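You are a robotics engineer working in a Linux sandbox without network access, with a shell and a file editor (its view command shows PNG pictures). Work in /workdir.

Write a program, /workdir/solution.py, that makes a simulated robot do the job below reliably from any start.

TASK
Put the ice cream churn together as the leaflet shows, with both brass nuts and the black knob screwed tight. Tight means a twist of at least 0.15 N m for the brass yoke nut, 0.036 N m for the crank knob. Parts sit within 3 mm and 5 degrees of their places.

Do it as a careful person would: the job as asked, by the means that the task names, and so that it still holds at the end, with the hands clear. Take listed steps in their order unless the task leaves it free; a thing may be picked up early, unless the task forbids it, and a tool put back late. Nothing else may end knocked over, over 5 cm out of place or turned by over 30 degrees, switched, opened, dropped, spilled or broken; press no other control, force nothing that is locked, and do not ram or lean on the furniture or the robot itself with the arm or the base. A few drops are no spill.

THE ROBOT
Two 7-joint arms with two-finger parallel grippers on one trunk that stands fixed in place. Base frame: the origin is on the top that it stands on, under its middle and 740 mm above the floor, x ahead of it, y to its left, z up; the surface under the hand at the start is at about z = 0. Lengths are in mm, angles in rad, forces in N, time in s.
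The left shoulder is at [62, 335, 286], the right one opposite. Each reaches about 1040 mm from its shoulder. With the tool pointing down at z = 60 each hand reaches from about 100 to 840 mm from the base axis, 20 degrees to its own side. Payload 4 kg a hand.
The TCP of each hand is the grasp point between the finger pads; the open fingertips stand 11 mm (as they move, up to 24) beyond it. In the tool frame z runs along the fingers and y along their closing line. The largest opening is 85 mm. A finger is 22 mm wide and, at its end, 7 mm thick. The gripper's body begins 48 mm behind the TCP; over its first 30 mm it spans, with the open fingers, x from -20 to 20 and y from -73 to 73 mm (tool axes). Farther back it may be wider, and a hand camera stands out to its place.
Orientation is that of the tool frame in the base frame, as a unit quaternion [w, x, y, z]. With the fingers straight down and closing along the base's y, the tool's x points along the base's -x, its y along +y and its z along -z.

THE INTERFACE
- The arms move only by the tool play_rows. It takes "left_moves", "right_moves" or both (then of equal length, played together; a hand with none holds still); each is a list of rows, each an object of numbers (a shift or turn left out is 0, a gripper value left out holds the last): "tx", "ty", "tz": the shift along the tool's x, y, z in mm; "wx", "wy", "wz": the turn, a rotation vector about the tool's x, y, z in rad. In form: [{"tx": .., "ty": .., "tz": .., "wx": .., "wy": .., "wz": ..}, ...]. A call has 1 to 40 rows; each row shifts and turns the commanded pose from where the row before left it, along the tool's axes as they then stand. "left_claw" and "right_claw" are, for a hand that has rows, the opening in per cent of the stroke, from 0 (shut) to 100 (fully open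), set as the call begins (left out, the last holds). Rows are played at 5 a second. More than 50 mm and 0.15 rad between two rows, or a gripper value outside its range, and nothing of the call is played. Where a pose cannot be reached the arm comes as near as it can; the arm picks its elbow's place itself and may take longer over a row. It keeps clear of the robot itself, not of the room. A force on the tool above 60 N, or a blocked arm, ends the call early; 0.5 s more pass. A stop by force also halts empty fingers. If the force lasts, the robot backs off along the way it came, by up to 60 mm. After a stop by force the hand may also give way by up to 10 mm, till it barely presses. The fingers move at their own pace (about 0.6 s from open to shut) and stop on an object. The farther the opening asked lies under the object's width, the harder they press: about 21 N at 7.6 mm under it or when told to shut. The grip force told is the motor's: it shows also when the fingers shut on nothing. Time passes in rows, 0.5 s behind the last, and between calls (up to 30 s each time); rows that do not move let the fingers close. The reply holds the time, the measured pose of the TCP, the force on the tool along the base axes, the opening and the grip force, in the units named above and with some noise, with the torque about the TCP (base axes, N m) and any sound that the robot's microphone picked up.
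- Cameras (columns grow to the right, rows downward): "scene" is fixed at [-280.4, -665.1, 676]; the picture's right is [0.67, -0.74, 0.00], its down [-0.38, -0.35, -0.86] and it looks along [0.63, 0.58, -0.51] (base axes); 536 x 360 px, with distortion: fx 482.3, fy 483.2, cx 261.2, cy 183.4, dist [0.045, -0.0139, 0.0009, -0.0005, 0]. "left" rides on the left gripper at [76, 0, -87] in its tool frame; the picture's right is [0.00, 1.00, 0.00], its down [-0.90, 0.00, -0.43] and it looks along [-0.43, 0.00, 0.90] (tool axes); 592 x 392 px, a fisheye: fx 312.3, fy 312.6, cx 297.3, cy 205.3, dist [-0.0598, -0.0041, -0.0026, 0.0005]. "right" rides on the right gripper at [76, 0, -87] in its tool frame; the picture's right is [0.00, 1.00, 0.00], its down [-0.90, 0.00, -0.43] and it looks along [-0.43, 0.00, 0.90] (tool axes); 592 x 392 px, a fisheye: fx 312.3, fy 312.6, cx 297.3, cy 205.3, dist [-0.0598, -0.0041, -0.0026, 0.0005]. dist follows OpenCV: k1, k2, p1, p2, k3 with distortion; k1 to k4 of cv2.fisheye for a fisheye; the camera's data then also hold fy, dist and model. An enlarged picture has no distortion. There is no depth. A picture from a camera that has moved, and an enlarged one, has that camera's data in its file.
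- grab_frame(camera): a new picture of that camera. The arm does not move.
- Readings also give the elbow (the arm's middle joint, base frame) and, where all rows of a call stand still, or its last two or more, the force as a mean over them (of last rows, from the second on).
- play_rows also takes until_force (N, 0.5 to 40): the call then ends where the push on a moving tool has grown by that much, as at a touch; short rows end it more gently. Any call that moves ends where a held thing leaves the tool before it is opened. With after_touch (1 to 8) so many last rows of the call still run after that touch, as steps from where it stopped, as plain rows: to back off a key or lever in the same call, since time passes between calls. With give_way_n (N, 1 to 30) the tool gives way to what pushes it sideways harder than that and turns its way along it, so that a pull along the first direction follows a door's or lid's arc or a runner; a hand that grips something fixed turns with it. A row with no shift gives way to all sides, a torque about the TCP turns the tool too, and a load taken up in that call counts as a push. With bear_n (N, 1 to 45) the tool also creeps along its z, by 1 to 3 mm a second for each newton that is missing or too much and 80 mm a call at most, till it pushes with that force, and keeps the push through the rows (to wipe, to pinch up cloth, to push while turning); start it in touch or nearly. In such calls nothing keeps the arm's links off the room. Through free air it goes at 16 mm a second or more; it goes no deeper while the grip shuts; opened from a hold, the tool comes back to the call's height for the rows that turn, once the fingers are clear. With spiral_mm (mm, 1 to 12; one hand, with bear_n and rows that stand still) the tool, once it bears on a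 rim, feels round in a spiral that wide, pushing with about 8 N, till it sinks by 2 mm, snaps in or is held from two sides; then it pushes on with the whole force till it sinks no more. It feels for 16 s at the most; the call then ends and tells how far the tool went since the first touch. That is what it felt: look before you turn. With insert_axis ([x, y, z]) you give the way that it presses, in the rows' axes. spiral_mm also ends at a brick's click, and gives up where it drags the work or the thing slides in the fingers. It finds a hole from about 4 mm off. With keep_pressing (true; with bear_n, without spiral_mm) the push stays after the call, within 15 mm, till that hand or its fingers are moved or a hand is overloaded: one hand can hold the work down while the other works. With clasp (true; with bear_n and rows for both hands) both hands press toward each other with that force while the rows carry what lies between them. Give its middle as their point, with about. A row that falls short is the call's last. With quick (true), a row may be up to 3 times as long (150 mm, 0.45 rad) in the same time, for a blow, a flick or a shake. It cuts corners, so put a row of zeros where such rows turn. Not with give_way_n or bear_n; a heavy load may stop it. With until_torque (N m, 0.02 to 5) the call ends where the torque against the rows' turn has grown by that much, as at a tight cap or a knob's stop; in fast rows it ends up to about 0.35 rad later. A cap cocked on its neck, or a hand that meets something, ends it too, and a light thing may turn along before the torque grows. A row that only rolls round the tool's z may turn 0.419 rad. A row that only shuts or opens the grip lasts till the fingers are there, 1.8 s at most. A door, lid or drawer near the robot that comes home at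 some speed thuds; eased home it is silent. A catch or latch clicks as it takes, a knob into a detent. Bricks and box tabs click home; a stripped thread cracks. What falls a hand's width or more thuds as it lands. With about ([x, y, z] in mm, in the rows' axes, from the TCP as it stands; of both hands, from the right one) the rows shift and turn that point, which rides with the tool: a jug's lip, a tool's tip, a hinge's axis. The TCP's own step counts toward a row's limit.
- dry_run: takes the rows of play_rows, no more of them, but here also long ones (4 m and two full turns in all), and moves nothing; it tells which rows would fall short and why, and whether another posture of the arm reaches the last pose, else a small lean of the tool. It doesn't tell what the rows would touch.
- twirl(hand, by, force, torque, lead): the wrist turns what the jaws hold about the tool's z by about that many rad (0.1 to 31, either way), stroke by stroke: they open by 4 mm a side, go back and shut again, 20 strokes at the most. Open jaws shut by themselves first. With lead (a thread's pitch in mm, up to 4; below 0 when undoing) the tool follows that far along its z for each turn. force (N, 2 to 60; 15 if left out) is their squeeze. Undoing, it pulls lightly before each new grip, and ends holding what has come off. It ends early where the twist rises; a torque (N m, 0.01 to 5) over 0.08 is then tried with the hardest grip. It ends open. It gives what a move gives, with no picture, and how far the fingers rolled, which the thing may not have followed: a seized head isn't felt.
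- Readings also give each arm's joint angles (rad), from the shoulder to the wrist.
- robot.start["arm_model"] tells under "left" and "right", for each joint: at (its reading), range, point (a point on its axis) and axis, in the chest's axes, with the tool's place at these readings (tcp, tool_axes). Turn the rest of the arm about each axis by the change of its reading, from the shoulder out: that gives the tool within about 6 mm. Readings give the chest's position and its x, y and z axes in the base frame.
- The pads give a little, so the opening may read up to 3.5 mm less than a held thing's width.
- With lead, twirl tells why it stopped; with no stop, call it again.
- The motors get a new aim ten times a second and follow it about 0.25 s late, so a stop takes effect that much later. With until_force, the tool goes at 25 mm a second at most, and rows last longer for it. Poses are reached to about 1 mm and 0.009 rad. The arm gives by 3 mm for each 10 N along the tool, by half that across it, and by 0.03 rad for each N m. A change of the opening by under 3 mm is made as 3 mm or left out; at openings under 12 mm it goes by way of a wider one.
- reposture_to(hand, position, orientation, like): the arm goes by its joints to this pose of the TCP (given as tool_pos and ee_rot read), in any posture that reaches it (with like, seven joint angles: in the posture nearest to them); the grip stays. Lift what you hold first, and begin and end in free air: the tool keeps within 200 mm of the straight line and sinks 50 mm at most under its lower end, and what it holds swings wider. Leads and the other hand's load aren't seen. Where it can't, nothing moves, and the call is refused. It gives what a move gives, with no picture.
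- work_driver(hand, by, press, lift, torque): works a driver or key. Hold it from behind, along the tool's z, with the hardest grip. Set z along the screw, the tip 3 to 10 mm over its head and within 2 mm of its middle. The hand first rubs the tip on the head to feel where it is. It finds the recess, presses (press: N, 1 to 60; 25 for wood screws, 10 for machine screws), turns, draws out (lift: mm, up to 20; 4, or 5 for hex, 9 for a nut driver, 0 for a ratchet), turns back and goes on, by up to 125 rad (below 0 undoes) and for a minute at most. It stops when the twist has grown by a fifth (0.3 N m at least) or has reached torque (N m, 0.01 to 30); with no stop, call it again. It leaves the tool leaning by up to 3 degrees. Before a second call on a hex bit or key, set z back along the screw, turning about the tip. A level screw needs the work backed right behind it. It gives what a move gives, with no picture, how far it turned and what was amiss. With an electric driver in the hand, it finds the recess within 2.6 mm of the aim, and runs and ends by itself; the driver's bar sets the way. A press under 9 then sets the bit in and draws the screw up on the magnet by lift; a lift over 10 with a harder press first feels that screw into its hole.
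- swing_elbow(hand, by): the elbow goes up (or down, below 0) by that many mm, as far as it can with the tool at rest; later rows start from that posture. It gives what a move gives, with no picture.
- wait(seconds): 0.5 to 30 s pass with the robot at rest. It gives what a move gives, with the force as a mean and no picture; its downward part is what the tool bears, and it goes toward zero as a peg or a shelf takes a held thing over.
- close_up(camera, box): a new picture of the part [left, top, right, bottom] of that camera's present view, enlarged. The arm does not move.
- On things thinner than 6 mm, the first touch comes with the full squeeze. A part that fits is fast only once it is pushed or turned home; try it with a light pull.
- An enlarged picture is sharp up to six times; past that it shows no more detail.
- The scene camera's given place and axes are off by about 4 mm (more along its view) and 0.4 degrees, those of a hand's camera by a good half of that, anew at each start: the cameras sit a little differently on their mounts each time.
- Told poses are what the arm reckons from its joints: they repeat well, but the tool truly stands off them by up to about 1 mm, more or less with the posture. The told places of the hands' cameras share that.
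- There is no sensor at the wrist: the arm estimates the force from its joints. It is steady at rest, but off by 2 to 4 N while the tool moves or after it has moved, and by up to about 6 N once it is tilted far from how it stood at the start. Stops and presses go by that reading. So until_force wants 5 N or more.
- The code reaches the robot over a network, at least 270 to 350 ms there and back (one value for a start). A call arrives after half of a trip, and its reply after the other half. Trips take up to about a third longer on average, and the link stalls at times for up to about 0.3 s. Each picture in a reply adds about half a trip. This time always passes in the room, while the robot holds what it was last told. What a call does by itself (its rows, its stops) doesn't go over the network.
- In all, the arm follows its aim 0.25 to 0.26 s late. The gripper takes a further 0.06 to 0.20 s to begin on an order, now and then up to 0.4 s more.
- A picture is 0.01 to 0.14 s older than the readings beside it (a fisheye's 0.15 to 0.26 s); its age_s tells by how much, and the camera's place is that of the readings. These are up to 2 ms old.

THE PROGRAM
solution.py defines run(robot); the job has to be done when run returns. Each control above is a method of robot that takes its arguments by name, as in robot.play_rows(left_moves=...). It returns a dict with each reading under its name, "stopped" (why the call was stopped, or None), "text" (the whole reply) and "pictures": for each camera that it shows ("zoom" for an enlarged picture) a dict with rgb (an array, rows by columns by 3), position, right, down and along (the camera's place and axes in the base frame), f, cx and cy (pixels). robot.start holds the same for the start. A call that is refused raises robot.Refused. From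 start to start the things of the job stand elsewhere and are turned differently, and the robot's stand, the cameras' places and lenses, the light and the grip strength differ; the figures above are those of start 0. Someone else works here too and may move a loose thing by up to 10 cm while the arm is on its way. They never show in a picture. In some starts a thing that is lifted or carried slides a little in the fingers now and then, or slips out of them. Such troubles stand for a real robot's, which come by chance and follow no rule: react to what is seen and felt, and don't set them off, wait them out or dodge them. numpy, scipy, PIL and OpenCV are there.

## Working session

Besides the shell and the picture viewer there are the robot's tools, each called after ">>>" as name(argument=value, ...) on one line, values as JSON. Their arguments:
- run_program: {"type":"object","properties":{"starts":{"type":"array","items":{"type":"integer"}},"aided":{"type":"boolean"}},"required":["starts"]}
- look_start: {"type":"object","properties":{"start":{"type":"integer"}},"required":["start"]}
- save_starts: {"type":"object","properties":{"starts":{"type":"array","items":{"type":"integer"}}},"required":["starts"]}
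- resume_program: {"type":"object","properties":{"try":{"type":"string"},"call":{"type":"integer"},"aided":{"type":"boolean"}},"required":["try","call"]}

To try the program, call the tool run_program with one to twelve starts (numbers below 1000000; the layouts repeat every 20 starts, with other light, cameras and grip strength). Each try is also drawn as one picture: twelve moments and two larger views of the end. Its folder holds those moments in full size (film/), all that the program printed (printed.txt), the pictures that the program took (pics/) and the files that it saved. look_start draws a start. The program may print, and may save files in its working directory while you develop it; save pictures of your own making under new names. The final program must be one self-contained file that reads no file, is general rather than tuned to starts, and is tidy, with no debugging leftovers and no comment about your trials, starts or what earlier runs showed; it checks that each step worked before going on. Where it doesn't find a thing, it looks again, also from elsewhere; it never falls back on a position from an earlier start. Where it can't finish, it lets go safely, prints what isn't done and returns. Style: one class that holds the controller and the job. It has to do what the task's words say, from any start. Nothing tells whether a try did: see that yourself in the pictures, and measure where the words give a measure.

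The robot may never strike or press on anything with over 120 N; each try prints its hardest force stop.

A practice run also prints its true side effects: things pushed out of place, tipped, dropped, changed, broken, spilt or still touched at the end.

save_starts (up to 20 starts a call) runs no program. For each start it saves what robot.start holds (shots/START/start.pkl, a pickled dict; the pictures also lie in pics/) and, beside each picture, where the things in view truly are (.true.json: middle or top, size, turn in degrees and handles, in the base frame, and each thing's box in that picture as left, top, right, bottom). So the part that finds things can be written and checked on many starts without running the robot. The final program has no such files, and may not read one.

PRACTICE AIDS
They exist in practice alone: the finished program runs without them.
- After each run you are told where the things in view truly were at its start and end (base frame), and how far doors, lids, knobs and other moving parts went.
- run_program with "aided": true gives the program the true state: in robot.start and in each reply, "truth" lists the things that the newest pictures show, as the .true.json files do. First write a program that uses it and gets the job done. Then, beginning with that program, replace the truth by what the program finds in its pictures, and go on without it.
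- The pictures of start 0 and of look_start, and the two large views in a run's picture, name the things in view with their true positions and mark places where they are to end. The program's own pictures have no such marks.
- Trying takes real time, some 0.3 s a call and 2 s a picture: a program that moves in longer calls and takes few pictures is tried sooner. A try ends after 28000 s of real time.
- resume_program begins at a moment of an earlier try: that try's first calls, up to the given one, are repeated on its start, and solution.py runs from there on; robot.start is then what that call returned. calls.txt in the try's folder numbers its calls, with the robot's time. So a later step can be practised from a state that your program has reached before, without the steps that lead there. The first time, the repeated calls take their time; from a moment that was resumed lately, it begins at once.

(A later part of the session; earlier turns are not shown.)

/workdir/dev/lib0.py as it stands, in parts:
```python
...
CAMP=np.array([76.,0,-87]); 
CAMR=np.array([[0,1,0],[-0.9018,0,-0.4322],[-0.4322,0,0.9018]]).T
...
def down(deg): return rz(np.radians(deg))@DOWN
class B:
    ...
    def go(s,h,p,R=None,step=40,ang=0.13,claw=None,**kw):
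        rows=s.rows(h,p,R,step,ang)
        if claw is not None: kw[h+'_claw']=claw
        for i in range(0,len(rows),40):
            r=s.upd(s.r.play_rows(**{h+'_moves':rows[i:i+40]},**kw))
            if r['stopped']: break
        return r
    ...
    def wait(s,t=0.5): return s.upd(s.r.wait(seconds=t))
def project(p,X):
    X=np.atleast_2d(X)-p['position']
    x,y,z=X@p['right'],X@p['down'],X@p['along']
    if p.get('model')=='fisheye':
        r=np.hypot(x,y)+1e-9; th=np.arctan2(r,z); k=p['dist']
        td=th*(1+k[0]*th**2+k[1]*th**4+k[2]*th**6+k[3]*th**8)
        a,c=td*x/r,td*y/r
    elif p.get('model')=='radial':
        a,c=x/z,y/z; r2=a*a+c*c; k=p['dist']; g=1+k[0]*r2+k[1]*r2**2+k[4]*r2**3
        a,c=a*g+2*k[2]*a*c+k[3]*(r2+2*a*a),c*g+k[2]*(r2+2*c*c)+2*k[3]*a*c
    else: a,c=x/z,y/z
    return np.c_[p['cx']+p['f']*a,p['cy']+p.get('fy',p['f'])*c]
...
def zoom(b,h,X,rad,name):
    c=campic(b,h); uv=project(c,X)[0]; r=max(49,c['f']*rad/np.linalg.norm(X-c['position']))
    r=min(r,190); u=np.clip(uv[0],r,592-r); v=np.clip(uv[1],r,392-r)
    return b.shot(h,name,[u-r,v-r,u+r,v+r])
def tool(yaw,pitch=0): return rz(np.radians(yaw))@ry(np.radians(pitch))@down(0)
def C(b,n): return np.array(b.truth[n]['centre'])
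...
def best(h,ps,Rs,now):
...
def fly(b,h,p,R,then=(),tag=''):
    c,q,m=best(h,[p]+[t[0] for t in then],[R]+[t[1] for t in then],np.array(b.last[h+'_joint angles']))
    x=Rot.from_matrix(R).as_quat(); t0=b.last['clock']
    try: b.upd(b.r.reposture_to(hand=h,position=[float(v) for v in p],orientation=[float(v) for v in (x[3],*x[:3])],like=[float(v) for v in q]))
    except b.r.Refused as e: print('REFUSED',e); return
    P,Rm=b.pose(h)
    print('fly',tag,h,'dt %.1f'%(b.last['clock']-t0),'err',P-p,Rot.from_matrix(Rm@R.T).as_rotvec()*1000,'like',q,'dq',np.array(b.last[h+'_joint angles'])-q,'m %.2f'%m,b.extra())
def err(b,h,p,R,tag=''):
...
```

View /workdir/tmp/a.png

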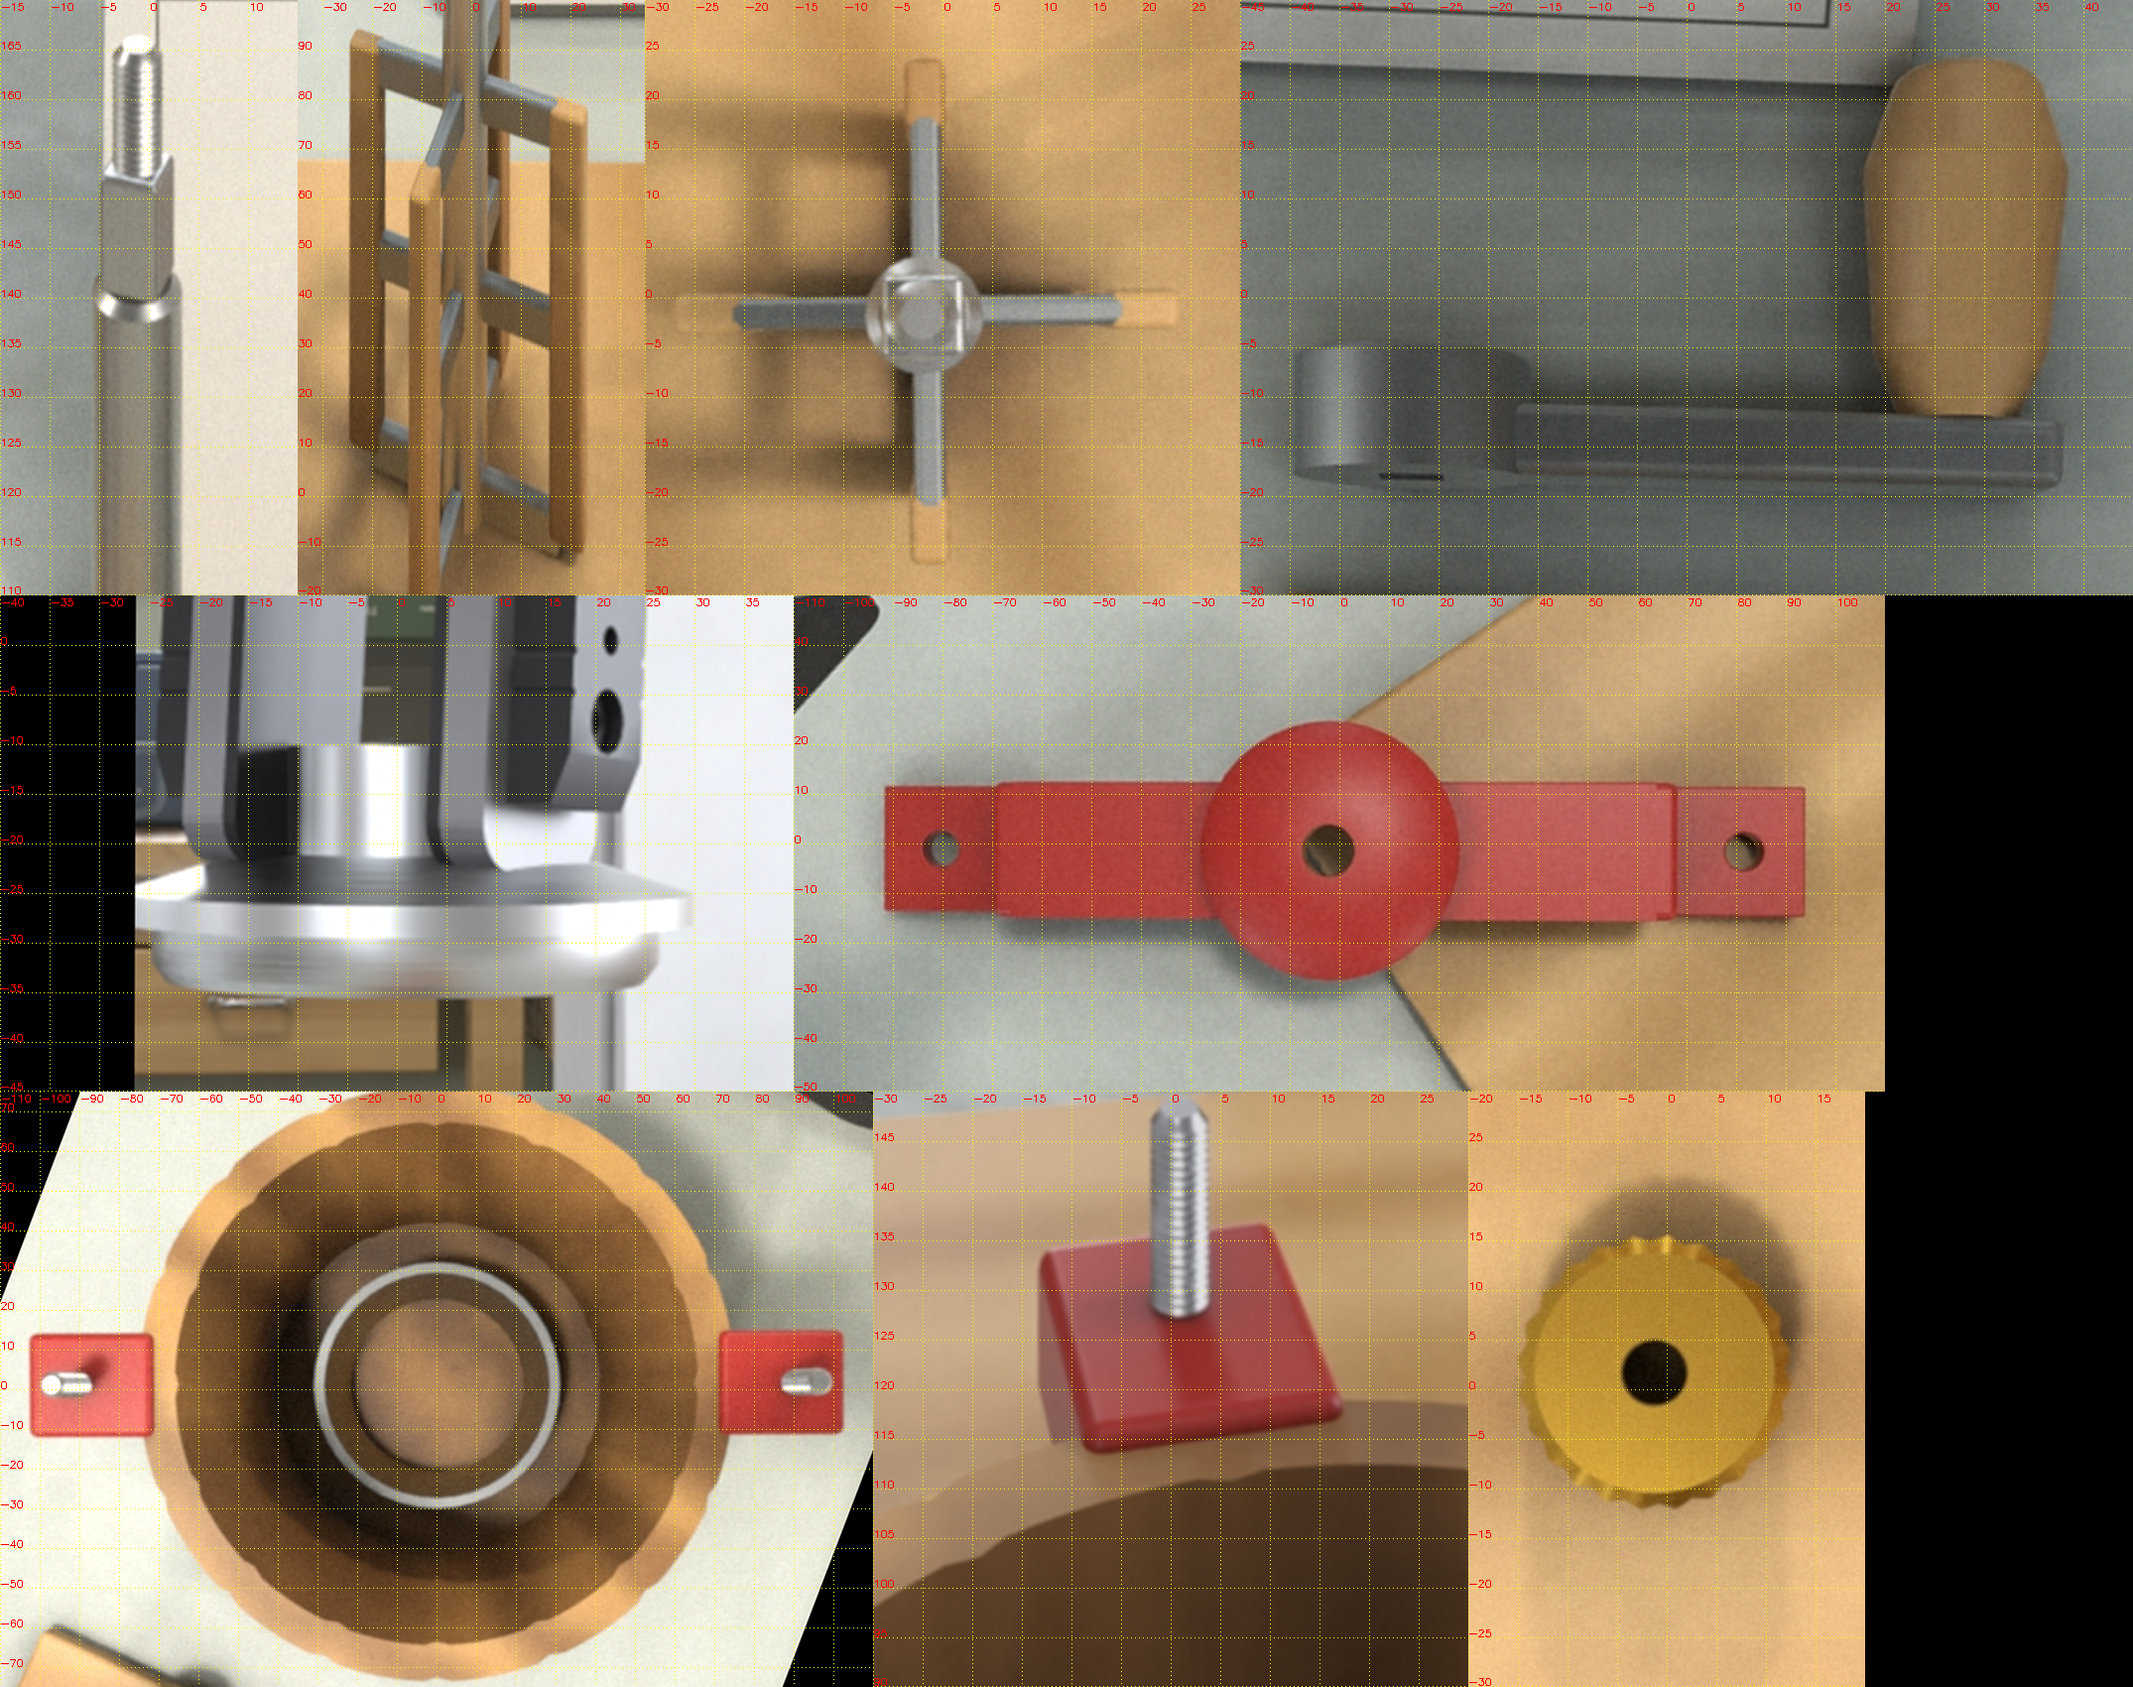

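```bash
mkdir -p /workdir/src; cd /workdir; cat > src/a_geom.py <<'EOF'
"""Puts the ice cream churn together: can, dasher, cover, yoke, nuts, crank, knob.

Every part is known by its shape. The hand cameras find it by matching that shape's edges, on the
table, in the fingers and on the churn. Poses are 4 x 4 matrices, in mm and rad.
"""
from itertools import product
from types import SimpleNamespace as Record

import cv2
import numpy as np
from scipy.ndimage import maximum_filter
from scipy.spatial import ConvexHull, cKDTree
from scipy.spatial.transform import Rotation

HANDS = ("left", "right")
X, Y, Z = np.eye(3)
DEG = np.pi / 180


# ---------------------------------------------------------------- poses

def shift(x, y=None, z=None):
    pose = np.eye(4)
    pose[:3, 3] = x if y is None else (x, y, z)
    return pose


def turn(vector, about=(0, 0, 0)):
    pose = np.eye(4)
    pose[:3, :3] = Rotation.from_rotvec(vector).as_matrix()
    pose[:3, 3] = about - pose[:3, :3] @ about
    return pose


def frame(x, y, z, origin):
    pose = np.eye(4)
    pose[:3] = np.c_[x, y, z, origin]
    return pose


def inverse(pose):
    back = np.eye(4)
    back[:3, :3] = pose[:3, :3].T
    back[:3, 3] = -pose[:3, :3].T @ pose[:3, 3]
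    return back


def apply(pose, points):
    return np.asarray(points, float) @ pose[:3, :3].T + pose[:3, 3]


def rotvec(pose):
    return Rotation.from_matrix(pose[:3, :3]).as_rotvec()


def norm(vectors):
    return np.linalg.norm(vectors, axis=-1)


def unit(vectors):
    return vectors / (norm(vectors)[..., None] + 1e-12)


def wrap(angle, period=2 * np.pi):
    return (angle + period / 2) % period - period / 2


def heading(pose):
    return np.arctan2(pose[1, 0], pose[0, 0])


def lean(pose):
    return np.arccos(np.clip(pose[2, 2], -1, 1))


def upright(origin, yaw=0.0):
    return shift(origin) @ turn(Z * yaw)


def pointing_down(origin, yaw=0.0, pitch=0.0):
    """A tool pose: at yaw 0 the camera is on the robot's side; pitch raises the camera."""
    return upright(origin, yaw) @ turn(Y * (np.pi + pitch))


# ---------------------------------------------------------------- shapes

def solid(corners, creases=True, seen=True):
    """The convex hull of corners, with its edges as rows: two ends, two face normals, sharpness."""
    corners = np.asarray(corners, float)
    hull = ConvexHull(corners)
    faces = hull.equations
    edges = []
    for face, others in enumerate(hull.neighbors if seen else ()):
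        for k, other in enumerate(others):
            flat = faces[face, :3] @ faces[other, :3]
            if other > face and flat < 0.99999:
                ends = corners[np.delete(hull.simplices[face], k)].ravel()
                edges.append([*ends, *faces[face, :3], *faces[other, :3], creases and flat < 0.85])
    return Record(edges=edges, planes=np.unique(faces.round(4), axis=0),
                  triangles=corners[hull.simplices])


def block(xs, ys, zs, **options):
    return solid(list(product(xs, ys, zs)), **options)


def circle(radius, z, x=0.0, sides=40):
    angles = np.arange(sides) * 2 * np.pi / sides
    radius = radius / np.cos(np.pi / sides)
    return np.c_[x + radius * np.cos(angles), radius * np.sin(angles), np.full(sides, float(z))]


def lathe(profile, x=0.0, sides=40, **options):
    return solid(np.vstack([circle(r, z, x, sides) for r, z in profile]), **options)


def mark(corners, normal=Z):
    """A closed line on a face, such as the mouth of a hole."""
    corners = np.asarray(corners, float)
    edges = [[*a, *b, *normal, *normal, True] for a, b in zip(corners, np.roll(corners, -1, 0))]
    return Record(edges=edges, planes=None, triangles=np.zeros((0, 3, 3)))


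def square(half, z):
    return [(half, half, z), (-half, half, z), (-half, -half, z), (half, -half, z)]


def shape(pieces, spacing=2.0, grain=5.0):
    """Joins solids and marks: samples along their edges, and a cloud of points on their faces."""
    edges = np.array([edge for piece in pieces for edge in piece.edges], float).reshape(-1, 13)
    spans = edges[:, 3:6] - edges[:, :3]
    counts = np.ceil(norm(spans) / spacing).astype(int)
    row = np.repeat(np.arange(len(edges)), counts)
    along = (np.arange(len(row)) - np.repeat(np.cumsum(counts) - counts, counts) + 0.5) / counts[row]
    solids = [piece for piece in pieces if piece.planes is not None]
    triangles = np.vstack([piece.triangles for piece in solids])
    cloud = []
    for triangle in triangles:
        n = int(np.ceil(norm(triangle - np.roll(triangle, 1, 0)).max() / grain))
        i, j = np.triu_indices(n + 1)
        cloud.append(np.c_[i, j - i, n - j] @ triangle / n)
    cloud = np.vstack(cloud)
    cloud = cloud[np.unique(np.floor(cloud / grain), axis=0, return_index=True)[1]]
    corners = np.unique(triangles.reshape(-1, 3), axis=0)
    centre = (corners.min(0) + corners.max(0)) / 2
    return Record(points=edges[row, :3] + along[:, None] * spans[row], tangents=unit(spans)[row],
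                  normals=edges[row, 6:12].reshape(-1, 2, 3), sharp=edges[row, 12] > 0,
                  lengths=(norm(spans) / counts)[row], solids=[bounded(piece) for piece in solids],
                  cloud=cloud, corners=corners, centre=centre, radius=norm(corners - centre).max())


def bounded(piece):
    corners = piece.triangles.reshape(-1, 3)
    centre = (corners.min(0) + corners.max(0)) / 2
    return Record(planes=piece.planes, corners=np.unique(corners, axis=0), centre=centre,
                  radius=norm(corners - centre).max())


def hidden(solids, points, eye, margin):
    """Which points are hidden from the eye by the solids, each grown by margin."""
    rays = eye - points
    ways = unit(rays)
    result = np.zeros(len(points), bool)
    for body in solids:
        near = norm(np.cross(body.centre - points, ways)) < body.radius + abs(margin)
        near = np.flatnonzero(near & ~result)
        if len(near):
            outside = points[near] @ body.planes[:, :3].T + body.planes[:, 3] - margin
            rate = rays[near] @ body.planes[:, :3].T + 1e-9
            reach = -outside / rate
            enter = np.where(rate < 0, reach, 0).max(1)
            leave = np.where(rate > 0, reach, 1).min(1)
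            result[near] = np.maximum(enter, 0) < np.minimum(leave, 1)
    return result


def fingertip(opening):
    """How far the fingertips stand beyond the TCP."""
    return 23.6 - 57.2 + np.sqrt(57.2 ** 2 - (opening / 2 - 5.3) ** 2)


def hand_boxes(opening):
    """The hand as boxes (low corner, high corner) in the tool frame; y is mirrored. Pads first."""
    half, tip = opening / 2, fingertip(opening)
    return np.array([
        [(-11, half, tip - 38), (11, half + 7.5, tip)],
        [(-8, half + 7, tip - 40), (8, half + 14.5, tip - 6.5)],
        [(-18, half + 1, tip - 60), (18, half + 17, tip - 36.5)],
        [(-15, half + 10, tip - 70), (15, half + 35, tip - 43)],
        [(-20, 0, -96), (20, 62 + 0.16 * opening, -48)],
        [(-40, 0, -300), (40, 42, -92)],
        [(40, 0, -126), (100, 16, -84)],
        [(-54, 0, -122), (-40, 16, -84)],
        [(40, 0, -170), (74, 49, -142)]], float)


# ---------------------------------------------------------------- pictures

def project(view, points):
    """Pixels of points given in the base frame."""
    x, y, z = ((points - view.pose[:3, 3]) @ view.pose[:3, :3]).T
    if view.fisheye is None:
        scale = 1 / np.maximum(z, 1.0)
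    else:
        radius = np.hypot(x, y) + 1e-9
        angle = np.arctan2(radius, z)
        bent = np.minimum(angle, 1.2) ** 2
        scale = angle * np.polyval([*view.fisheye[::-1], 1], bent) / radius
    return np.stack([x * scale, y * scale], -1) * view.focal + view.middle


def sample(image, pixels):
    pixels = pixels.astype(np.float32)
    return cv2.remap(image, pixels[..., 0], pixels[..., 1], cv2.INTER_LINEAR,
                     borderMode=cv2.BORDER_REPLICATE)


def in_picture(view, pixels, border=6):
    rows, columns = view.image.shape[:2]
    inside = (pixels > border).all(-1) & (pixels < (columns - border, rows - border)).all(-1)
    if view.fisheye is not None:
        inside &= norm(pixels - view.middle) < 0.92 * view.focal[0]
    return inside


EOF
cat > dev/dims.py <<'EOF'
D0=dict(
 pail=dict(ro=72,ri=63.5,h=120,rb=60,lx0=70,lx1=101,lw=12.7,lz=123,lz0=109,stud=88,sr=3,sz=144,cro=39,cri=36,cz=44,cb=29.5),
 can=dict(r=29,ri=26.7,h=108,rb=27.5),
 dasher=dict(r=4.5,zs=141,q=3,zq=153,t=2.5,h=165,b0=19,b1=25,bt=1.9,bz0=3,bz1=83,at=1.5,a0=0,a1=6,a2=39,a3=45,a4=77,a5=83),
 cover=dict(s0=23.5,s1=25.7,r=29.4,z0=6,z1=9,z2=13,hub=12,h=24,hole=5.1),
 yoke=dict(L=101,w=13,f=8,l0=66,l1=72,b0=18,b1=28,r=24.5,d0=16,d1=29,h=35,rt=10,hole=3.7,mid=4.9,stud=88),
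 nut=dict(r=13.2,rt=12,h=17,z1=15.5,hole=3.3,z0=1.5),
 crank=dict(r=12,h=12,L=66,w=6,a0=0,a1=6,x=56,q=3.2,r0=6.5,r1=8.5,z1=13,r2=10,z2=30,r3=7.5,z3=40,r4=5,z4=42),
 knob=dict(rs=8,zs=13,r0=11,r1=13,z1=15,z2=24,r3=11,z3=27.5,r4=6,h=29,hole=2.7))
def build(n,d):
    d=Record(**d)
    if n=='pail':
        P=[]
        for k in range(20):
            a=np.array([k-.02,k+1.02])*np.pi/10
            P.append(solid([(r*np.cos(t),r*np.sin(t),z) for t in a for r,z in ((d.ro-.5,d.h),(d.ri+1.5,d.h),(d.rb,0),(d.rb-8,0))],seen=False))
        P+=[mark(circle(d.ro,d.h,sides=60)),mark(circle(d.ri,d.h,sides=60)),mark(circle(d.cro,d.cz)),mark(circle(d.cri,d.cz))]
        for s in (-1,1):
            P+=[block((s*d.lx0,s*d.lx1),(-d.lw,d.lw),(d.lz0,d.lz),creases=False),lathe([(d.sr,d.lz),(d.sr,d.sz-1),(d.sr-1,d.sz)],s*d.stud,24,creases=False)]
        return P
    if n=='can': return [lathe([(d.rb,0),(d.r,1.5),(d.r,d.h)]),mark(circle(d.ri,d.h))]
    if n=='dasher':
        P=[lathe([(d.r,0),(d.r,d.zs-1),(d.r-1,d.zs)],sides=24,creases=False),block((-d.q,d.q),(-d.q,d.q),(d.zs,d.zq)),lathe([(d.t,d.zq),(d.t,d.h-1),(d.t-.9,d.h)],sides=24,creases=False)]
        for s in (-1,1):
            for r,t,z in [((s*d.b0,s*d.b1),(-d.bt,d.bt),(d.bz0,d.bz1))]+[((s*4,s*d.b0),(-d.at,d.at),z) for z in ((d.a0,d.a1),(d.a2,d.a3),(d.a4,d.a5))]:
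                P+=[block(r,t,z,creases=False),block(t,r,z,creases=False)]
        return P
    if n=='cover': return [lathe([(d.s0,0),(d.s1,3),(d.s1,d.z0)],creases=False),lathe([(d.r,d.z0),(d.r,d.z1),(d.hub,d.z2)]),lathe([(d.hub,d.z2),(d.hub,d.h)]),mark(circle(d.hole,d.h,sides=24)),mark(circle(d.hole,0,sides=24),-Z)]
    if n=='yoke':
        P=[lathe([(d.r,d.d0),(d.r,d.d1),(d.rt,d.h)],creases=False),mark(circle(d.mid,d.h,sides=24))]
        for s in (-1,1):
            P+=[block((s*d.l1,s*d.L),(-d.w,d.w),(0,d.f)),block((s*d.l0,s*d.l1),(-d.w,d.w),(0,d.b1),creases=False),block((s*15,s*d.l1),(-d.w,d.w),(d.b0,d.b1)),mark(circle(d.hole,d.f,s*d.stud,24))]
        return P
    if n=='nut': return [lathe([(d.rt,0),(d.r,d.z0),(d.r,d.z1),(d.rt,d.h)],creases=False),mark(circle(d.rt,d.h)),mark(circle(d.hole,d.h,sides=24)),mark(circle(d.rt,0),-Z),mark(circle(d.hole,0,sides=24),-Z)]
    if n=='crank': return [lathe([(d.r,0),(d.r,d.h)]),block((10,d.L),(-d.w,d.w),(d.a0,d.a1)),lathe([(d.r0,d.a1),(d.r1,d.z1),(d.r2,d.z2),(d.r3,d.z3),(d.r4,d.z4)],d.x,24,creases=False),mark(square(d.q,d.h)),mark(square(d.q,0),-Z)]
    if n=='knob': return [lathe([(d.rs,0),(d.rs,d.zs)],sides=32),lathe([(d.r0,d.zs),(d.r1,d.z1),(d.r1,d.z2),(d.r3,d.z3),(d.r4,d.h)],sides=32,creases=False),mark(circle(d.hole,0,sides=24),-Z)]
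EOF
cat > dev/e1.py <<'EOF'
def run(robot):
    b=B(robot); t0=time.time()
    def view(h,X,name,yaw,pitch,dist,rad):
        R=tool(yaw,pitch); c=np.array(X)-R@CAMR[:,2]*dist-R@CAMP
        hi=c+[0,0,max(0,300-c[2])]
        if best(h,[hi,c],[R,R],np.zeros(7))[2]<0.03 or np.linalg.norm(c-309.5*R[:,2]-[60,330 if h=='left' else -330,286])>715: print('skip',name); return
        fly(b,h,hi,R,[(c,R)]); b.go(h,c,R); b.wait()
        zoom(b,h,X,rad,name)
        b.go(h,hi,R)
    fly(b,'left',[350,420,380],down(0))
    P=C(b,'ice cream pail')
    for y in (0,90,180,270):
        fly(b,'right',[P[0],P[1],300],down(y)); b.wait(); zoom(b,'right',P+[0,0,20],125,f'pail_r{y}')
    for y in (30,80): view('right',P,f'pail_ro{y}',y,-25,330,135)
    for n,s,rad,dist in (('churn yoke','yoke',115,270),('ice cream crank','crank',48,220),('brass yoke nut R','nut',20,200),('crank knob','knob',20,200)):
        X=C(b,n)
        for y,p in ((0,20),(60,-30),(120,-30),(-10,-25)): view('right',X,f'{s}_r{y}',y,p,dist,rad)
    fly(b,'right',[350,-420,380],down(0))
    for y in (0,90,180,270):
        fly(b,'left',[P[0],P[1],300],down(y)); b.wait(); zoom(b,'left',P+[0,0,20],125,f'pail_l{y}')
    for n,s,rad,dist in (('cream can','can',70,260),('ice cream dasher','dasher',90,290),('can cover','cover',36,250)):
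        X=C(b,n)
        for y,p in ((0,20),(-90,-20),(40,-20),(90,-10)): view('left',X,f'{s}_l{y}',y,p,dist,rad)
    print(time.time()-t0)
EOF
sed -i "s/^    print('fly',tag/    if tag: print('fly',tag/" dev/lib0.py
cat dev/lib0.py dev/e1.py > solution.py
```

```text
(no output)
```

>>> run_program(starts=[5], aided=true)

```text
start 5: the program ran to its end; ended at 426 s after 151 calls; force stops 2, the hardest at 60 N; side effects: none; picture: runs/008_start5/film.png
truly, at the start (base frame, mm): ice cream pail middle [305.0, 63.0, 72.0], turned 91.0 degrees; cream can middle [460.0, 370.0, 63.0], turned -22.0 degrees; ice cream dasher middle [467.0, 262.0, 92.0], turned 97.0 degrees; can cover middle [300.0, 319.0, 21.0], turned -169.0 degrees; churn yoke middle [357.0, -235.0, 27.0], turned 0.0 degrees; ice cream crank middle [458.0, -157.0, 30.0], turned 88.0 degrees; brass yoke nut middle [294.0, 254.0, 18.0], turned -10.0 degrees; brass yoke nut middle [365.0, -78.0, 18.0], turned 53.0 degrees; crank knob middle [267.0, -86.0, 24.0], turned 55.0 degrees; right churn board middle [355.0, -175.0, 5.0], turned -90.0 degrees; churn leaflet middle [615.0, 60.0, 133.0], turned -90.0 degrees; small yellow t-shirt middle [483.0, 530.0, 38.0], its own corners (two of the hem, then the upper outer ends) [[483.0, 518.0, 27.0], [497.0, 536.0, 5.0], [424.0, 552.0, 5.0], [565.0, 570.0, 7.0]], the middle of its top edge [490.0, 591.0, 5.0], 18% lying open; ironing basket middle [480.0, 537.0, 23.0], turned 0.0 degrees; left churn board middle [368.0, 292.0, 5.0], turned -93.0 degrees
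truly, at the end (base frame, mm): ice cream pail middle [301.0, 57.0, 72.0], turned 91.0 degrees; cream can middle [460.0, 370.0, 63.0], turned -22.0 degrees; ice cream dasher middle [467.0, 262.0, 92.0], turned 97.0 degrees; can cover middle [300.0, 319.0, 21.0], turned -169.0 degrees; churn yoke middle [357.0, -235.0, 27.0], turned 0.0 degrees; ice cream crank middle [458.0, -157.0, 30.0], turned 88.0 degrees; brass yoke nut middle [294.0, 254.0, 18.0], turned -10.0 degrees; brass yoke nut middle [365.0, -78.0, 18.0], turned 53.0 degrees; crank knob middle [267.0, -86.0, 24.0], turned 55.0 degrees; left churn board middle [368.0, 292.0, 5.0], turned -93.0 degrees; small yellow t-shirt middle [483.0, 530.0, 38.0], its own corners (two of the hem, then the upper outer ends) [[483.0, 518.0, 27.0], [497.0, 536.0, 5.0], [424.0, 552.0, 5.0], [565.0, 570.0, 7.0]], the middle of its top edge [490.0, 591.0, 5.0], 18% lying open; churn leaflet middle [615.0, 60.0, 133.0], turned -90.0 degrees; ironing basket middle [480.0, 537.0, 23.0], turned 0.0 degrees; right churn board middle [355.0, -175.0, 5.0], turned -90.0 degrees
skip yoke_r60
skip yoke_r-10
skip nut_r60
skip knob_r60
skip cover_l40
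142.25435638427734
```

```bash
cd /workdir; cat > src/c_fit.py <<'EOF'
# ---------------------------------------------------------------- fitting a shape to pictures

def visible_edges(body, pose, view, blockers=()):
    """Indices of the edge samples of a shape at this pose that the view should show."""
    eye = apply(inverse(pose), view.pose[:3, 3])
    front = np.einsum("nkj,nj->nk", body.normals, eye - body.points) > 0
    index = np.flatnonzero((front[:, 0] != front[:, 1]) | (body.sharp & front[:, 0]))
    index = index[in_picture(view, project(view, apply(pose, body.points[index])))]
    index = index[~hidden(body.solids, body.points[index], eye, -0.15)]
    for other, where, margin in (*blockers, *view.blockers):
        back = inverse(where)
        points = apply(back @ pose, body.points[index])
        index = index[~hidden(other.solids, points, apply(back, view.pose[:3, 3]), margin)]
    return index


def match_edges(body, pose, view, index, reach):
    """For each edge sample, the picture's best edge within about reach mm across it.

    Gives the sample, the direction in which it should move, by how much, how clear the edge is
    (0 to 1), and the size of a pixel there.
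    """
    points = apply(pose, body.points[index])
    pixels = project(view, points)
    slopes = np.stack([project(view, points + 0.1 * axis) - pixels for axis in (X, Y, Z)], -1) / 0.1
    along = np.einsum("nij,nj->ni", slopes, body.tangents[index] @ pose[:3, :3].T)
    across = unit(along)[:, ::-1] * (1, -1)
    ways = np.einsum("ni,nij->nj", across, slopes)
    pixel = 1 / norm(ways)
    spread = np.maximum(reach / pixel, 1.2)
    steps = np.arange(-(half := int(min(2.5 * spread.max(), 60)) + 2), half + 1)
    grid = pixels[:, None] + steps[:, None] * across[:, None]
    aside = 1.5 * unit(along)[:, None]
    before, middle, after = (sample(view.image, grid + k * aside) for k in (-1, 0, 1))
    rise = norm(np.gradient(before + middle + after, axis=1)) / 3
    sideways = norm(after - before) / 3
    clear = rise ** 2 / (rise ** 2 + 4 * sideways ** 2 + view.noise ** 2)
    peak = (rise >= np.roll(rise, 1, 1)) & (rise > np.roll(rise, -1, 1))
    peak[:, [0, -1]] = False
    merit = peak * clear * rise ** 0.3 * np.exp(-0.5 * (steps / spread[:, None]) ** 2)
    best = np.clip(merit.argmax(1), 1, len(steps) - 2)
    row = np.arange(len(index))
    a, b, c = (rise[row, best + k] for k in (-1, 0, 1))
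    offset = steps[best] + np.clip((a - c) / (2 * (a - 2 * b + c) - 1e-6), -0.5, 0.5)
    return Record(points=points, ways=unit(ways), gap=offset * pixel, pixel=pixel,
                  clear=clear[row, best] * peak[row, best],
                  length=body.lengths[index] * norm(along) * pixel)


def edge_terms(found, centre, reach):
    """Least-squares rows of matched edges for a turn about centre and a shift, with weights."""
    rows = np.c_[np.cross(found.points - centre, found.ways), found.ways]
    slack = np.maximum(reach, 1.2 * found.pixel)
    weights = found.clear * found.length / (1 + (found.gap / slack) ** 2) ** 2
    return rows, weights * 12 / (found.length.sum() + 20) / (0.4 * slack) ** 2


def agreement(body, pose, views, blockers=(), slack=0.3):
    """The share of the shape's visible edges that the views show, and their length in mm."""
    shown = total = 0.0
    for view in views:
        index = visible_edges(body, pose, view, blockers)
        if len(index):
            found = match_edges(body, pose, view, index, slack)
            close = np.exp(-0.5 * (found.gap / np.maximum(slack, found.pixel)) ** 2)
            shown += found.length @ (found.clear * close)
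            total += found.length.sum()
    return shown / (total + 20), total


def fit(body, start, views, doubt, blockers=(), reaches=(3, 2, 1.2, 0.7, 0.4, 0.25), prior=None):
    """Refines a pose. doubt: how far it may be from the prior, as turns and shifts (6) or as the
    inverse of their covariance (6 x 6), in the base frame about the shape's middle."""
    pose, prior = start, start if prior is None else prior
    stiffness = np.diag(np.asarray(doubt, float) ** -2) if np.ndim(doubt) == 1 else doubt
    for k, reach in enumerate(reaches):
        if k % 2 == 0:
            seen = [(view, visible_edges(body, pose, view, blockers)) for view in views]
        for _ in range(2):
            centre = apply(pose, body.centre)
            away = np.r_[rotvec(pose @ inverse(prior)), centre - apply(prior, body.centre)]
            matrix, vector = stiffness.copy(), -stiffness @ away
            for view, index in seen:
                if len(index):
                    found = match_edges(body, pose, view, index, reach)
                    rows, weights = edge_terms(found, centre, reach)
                    matrix += rows.T * weights @ rows
                    vector += rows.T * weights @ found.gap
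            step = np.linalg.solve(matrix, vector)
            pose = shift(step[3:]) @ turn(step[:3], centre) @ pose
    return pose


def make_view(picture, pose, blockers=()):
    """A picture prepared for matching, taken from the camera pose given."""
    raw = picture["rgb"].astype(np.float32)
    image = cv2.GaussianBlur(raw, (0, 0), 0.9)
    grain = np.median(norm(np.gradient(image[::3], axis=1)[:, ::3]))
    fisheye = picture["dist"] if picture.get("model") == "fisheye" else None
    return Record(image=image, pose=pose, fisheye=fisheye, noise=float(np.clip(2.0 * grain, 1.5, 4)),
                  focal=np.array([picture["f"], picture.get("fy", picture["f"])]),
                  middle=np.array([picture["cx"], picture["cy"]]), blockers=list(blockers))


def told_pose(picture):
    axes = np.c_[picture["right"], picture["down"], picture["along"]]
    return frame(*Rotation.from_matrix(axes).as_matrix().T, picture["position"])


EOF
cat > dev/vis.py <<'EOF'
def overlay(view,items,scale=1):
    im=np.clip(view.image[:,:,::-1],0,255).astype(np.uint8).copy()
    if scale!=1: im=cv2.resize(im,None,fx=scale,fy=scale,interpolation=cv2.INTER_CUBIC)
    for body,pose,bl in items:
        idx=visible_edges(body,pose,view,bl)
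        if not len(idx): continue
        f=match_edges(body,pose,view,idx,0.3); ok=f.clear*np.exp(-.5*(f.gap/np.maximum(.3,f.pixel))**2)
        for (u,v),o in zip((project(view,f.points)+.5)*scale-.5,ok):
            cv2.circle(im,(int(u*8),int(v*8)),9,(0,255,0) if o>.4 else (255,0,255),-1,cv2.LINE_AA,3)
    return im
def tile(ims,out,cols,size=None,flip=True,labels=None):
    o=[]
    for k,im in enumerate(ims):
        if flip: im=im[::-1,::-1].copy()
        if size: s=size/max(im.shape[:2]); im=cv2.resize(im,None,fx=s,fy=s,interpolation=cv2.INTER_AREA)
        if labels: cv2.putText(im,str(labels[k]),(4,16),0,.5,(255,0,0),2)
        o.append(im)
    H=max(i.shape[0] for i in o); W=max(i.shape[1] for i in o)
    o=[cv2.copyMakeBorder(i,0,H-i.shape[0],0,W-i.shape[1],0) for i in o]
    while len(o)%cols: o.append(o[0]*0)
    cv2.imwrite(out,np.vstack([np.hstack(o[i:i+cols]) for i in range(0,len(o),cols)]))
EOF
cat > dev/fit1.py <<'EOF'
import pickle,glob,sys,time
for f in ('src/a_geom.py','src/c_fit.py','dev/vis.py','dev/dims.py'): exec(open(f).read())
np.set_printoptions(precision=2,suppress=True,linewidth=160)
NM=dict(pail='ice cream pail',can='cream can',dasher='ice cream dasher',cover='can cover',yoke='churn yoke',crank='ice cream crank',nut='brass yoke nut R',knob='crank knob')
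ims=[];lab=[]
for n in sys.argv[1:]:
    body=shape(build(n,D0[n]),1.5)
    for f in sorted(glob.glob(f'runs/008_start5/{n}_*.pkl'))[(4 if n=='pail' else 0):]:
        p,t,l=pickle.load(open(f,'rb')); v=make_view(p,told_pose(p)); t=t[NM[n]]
        T=upright(t['centre'],t['yaw']*DEG)@shift(-body.centre)
        t0=time.time();P=fit(body,T,[v],[.003,.003,.02,2,2,1])
        print(f[-14:],apply(P,body.centre)-t['centre'],'%.2f %.0f'%agreement(body,P,[v]),'%.2f'%v.noise,'%.2fs'%(time.time()-t0))
        ims.append(overlay(v,[(body,P,())])); lab.append(f.split('/')[-1][:-4])
tile(ims,'tmp/a.png',4,480,labels=lab)
EOF
python3 dev/fit1.py pail yoke crank knob
```

```text
t5/pail_r0.pkl [ 1.62 -0.33  2.26] 0.53 1478 1.50 0.08s
/pail_r180.pkl [-1.   -1.34  2.17] 0.52 1478 1.50 0.07s
/pail_r270.pkl [ 0.81 -1.96  2.06] 0.51 1480 1.50 0.08s
5/pail_r90.pkl [-0.22  0.51  2.3 ] 0.57 1481 1.50 0.07s
/pail_ro30.pkl [ 0.17 -0.3   2.42] 0.50 1006 1.72 0.06s
/pail_ro80.pkl [-0.41 -0.28  2.38] 0.55 965 1.50 0.06s
t5/yoke_r0.pkl [0.05 0.23 0.85] 0.35 689 1.50 0.03s
/yoke_r120.pkl [-0.94 -1.06  0.42] 0.30 903 1.50 0.05s
crank_r-10.pkl [ 2.85 -0.65 -0.73] 0.64 372 1.50 0.03s
5/crank_r0.pkl [ 1.52  0.21 -0.38] 0.36 308 1.50 0.03s
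crank_r120.pkl [-1.67  2.48 -0.78] 0.61 331 1.50 0.04s
/crank_r60.pkl [ 1.3   2.89 -0.5 ] 0.56 325 1.50 0.03s
/knob_r-10.pkl [ 1.38  0.09 -0.51] 0.37 113 1.50 0.02s
t5/knob_r0.pkl [ 0.22  0.1  -0.84] 0.39 83 1.50 0.02s
/knob_r120.pkl [-1.29  1.51 -1.71] 0.39 114 1.50 0.02s
```

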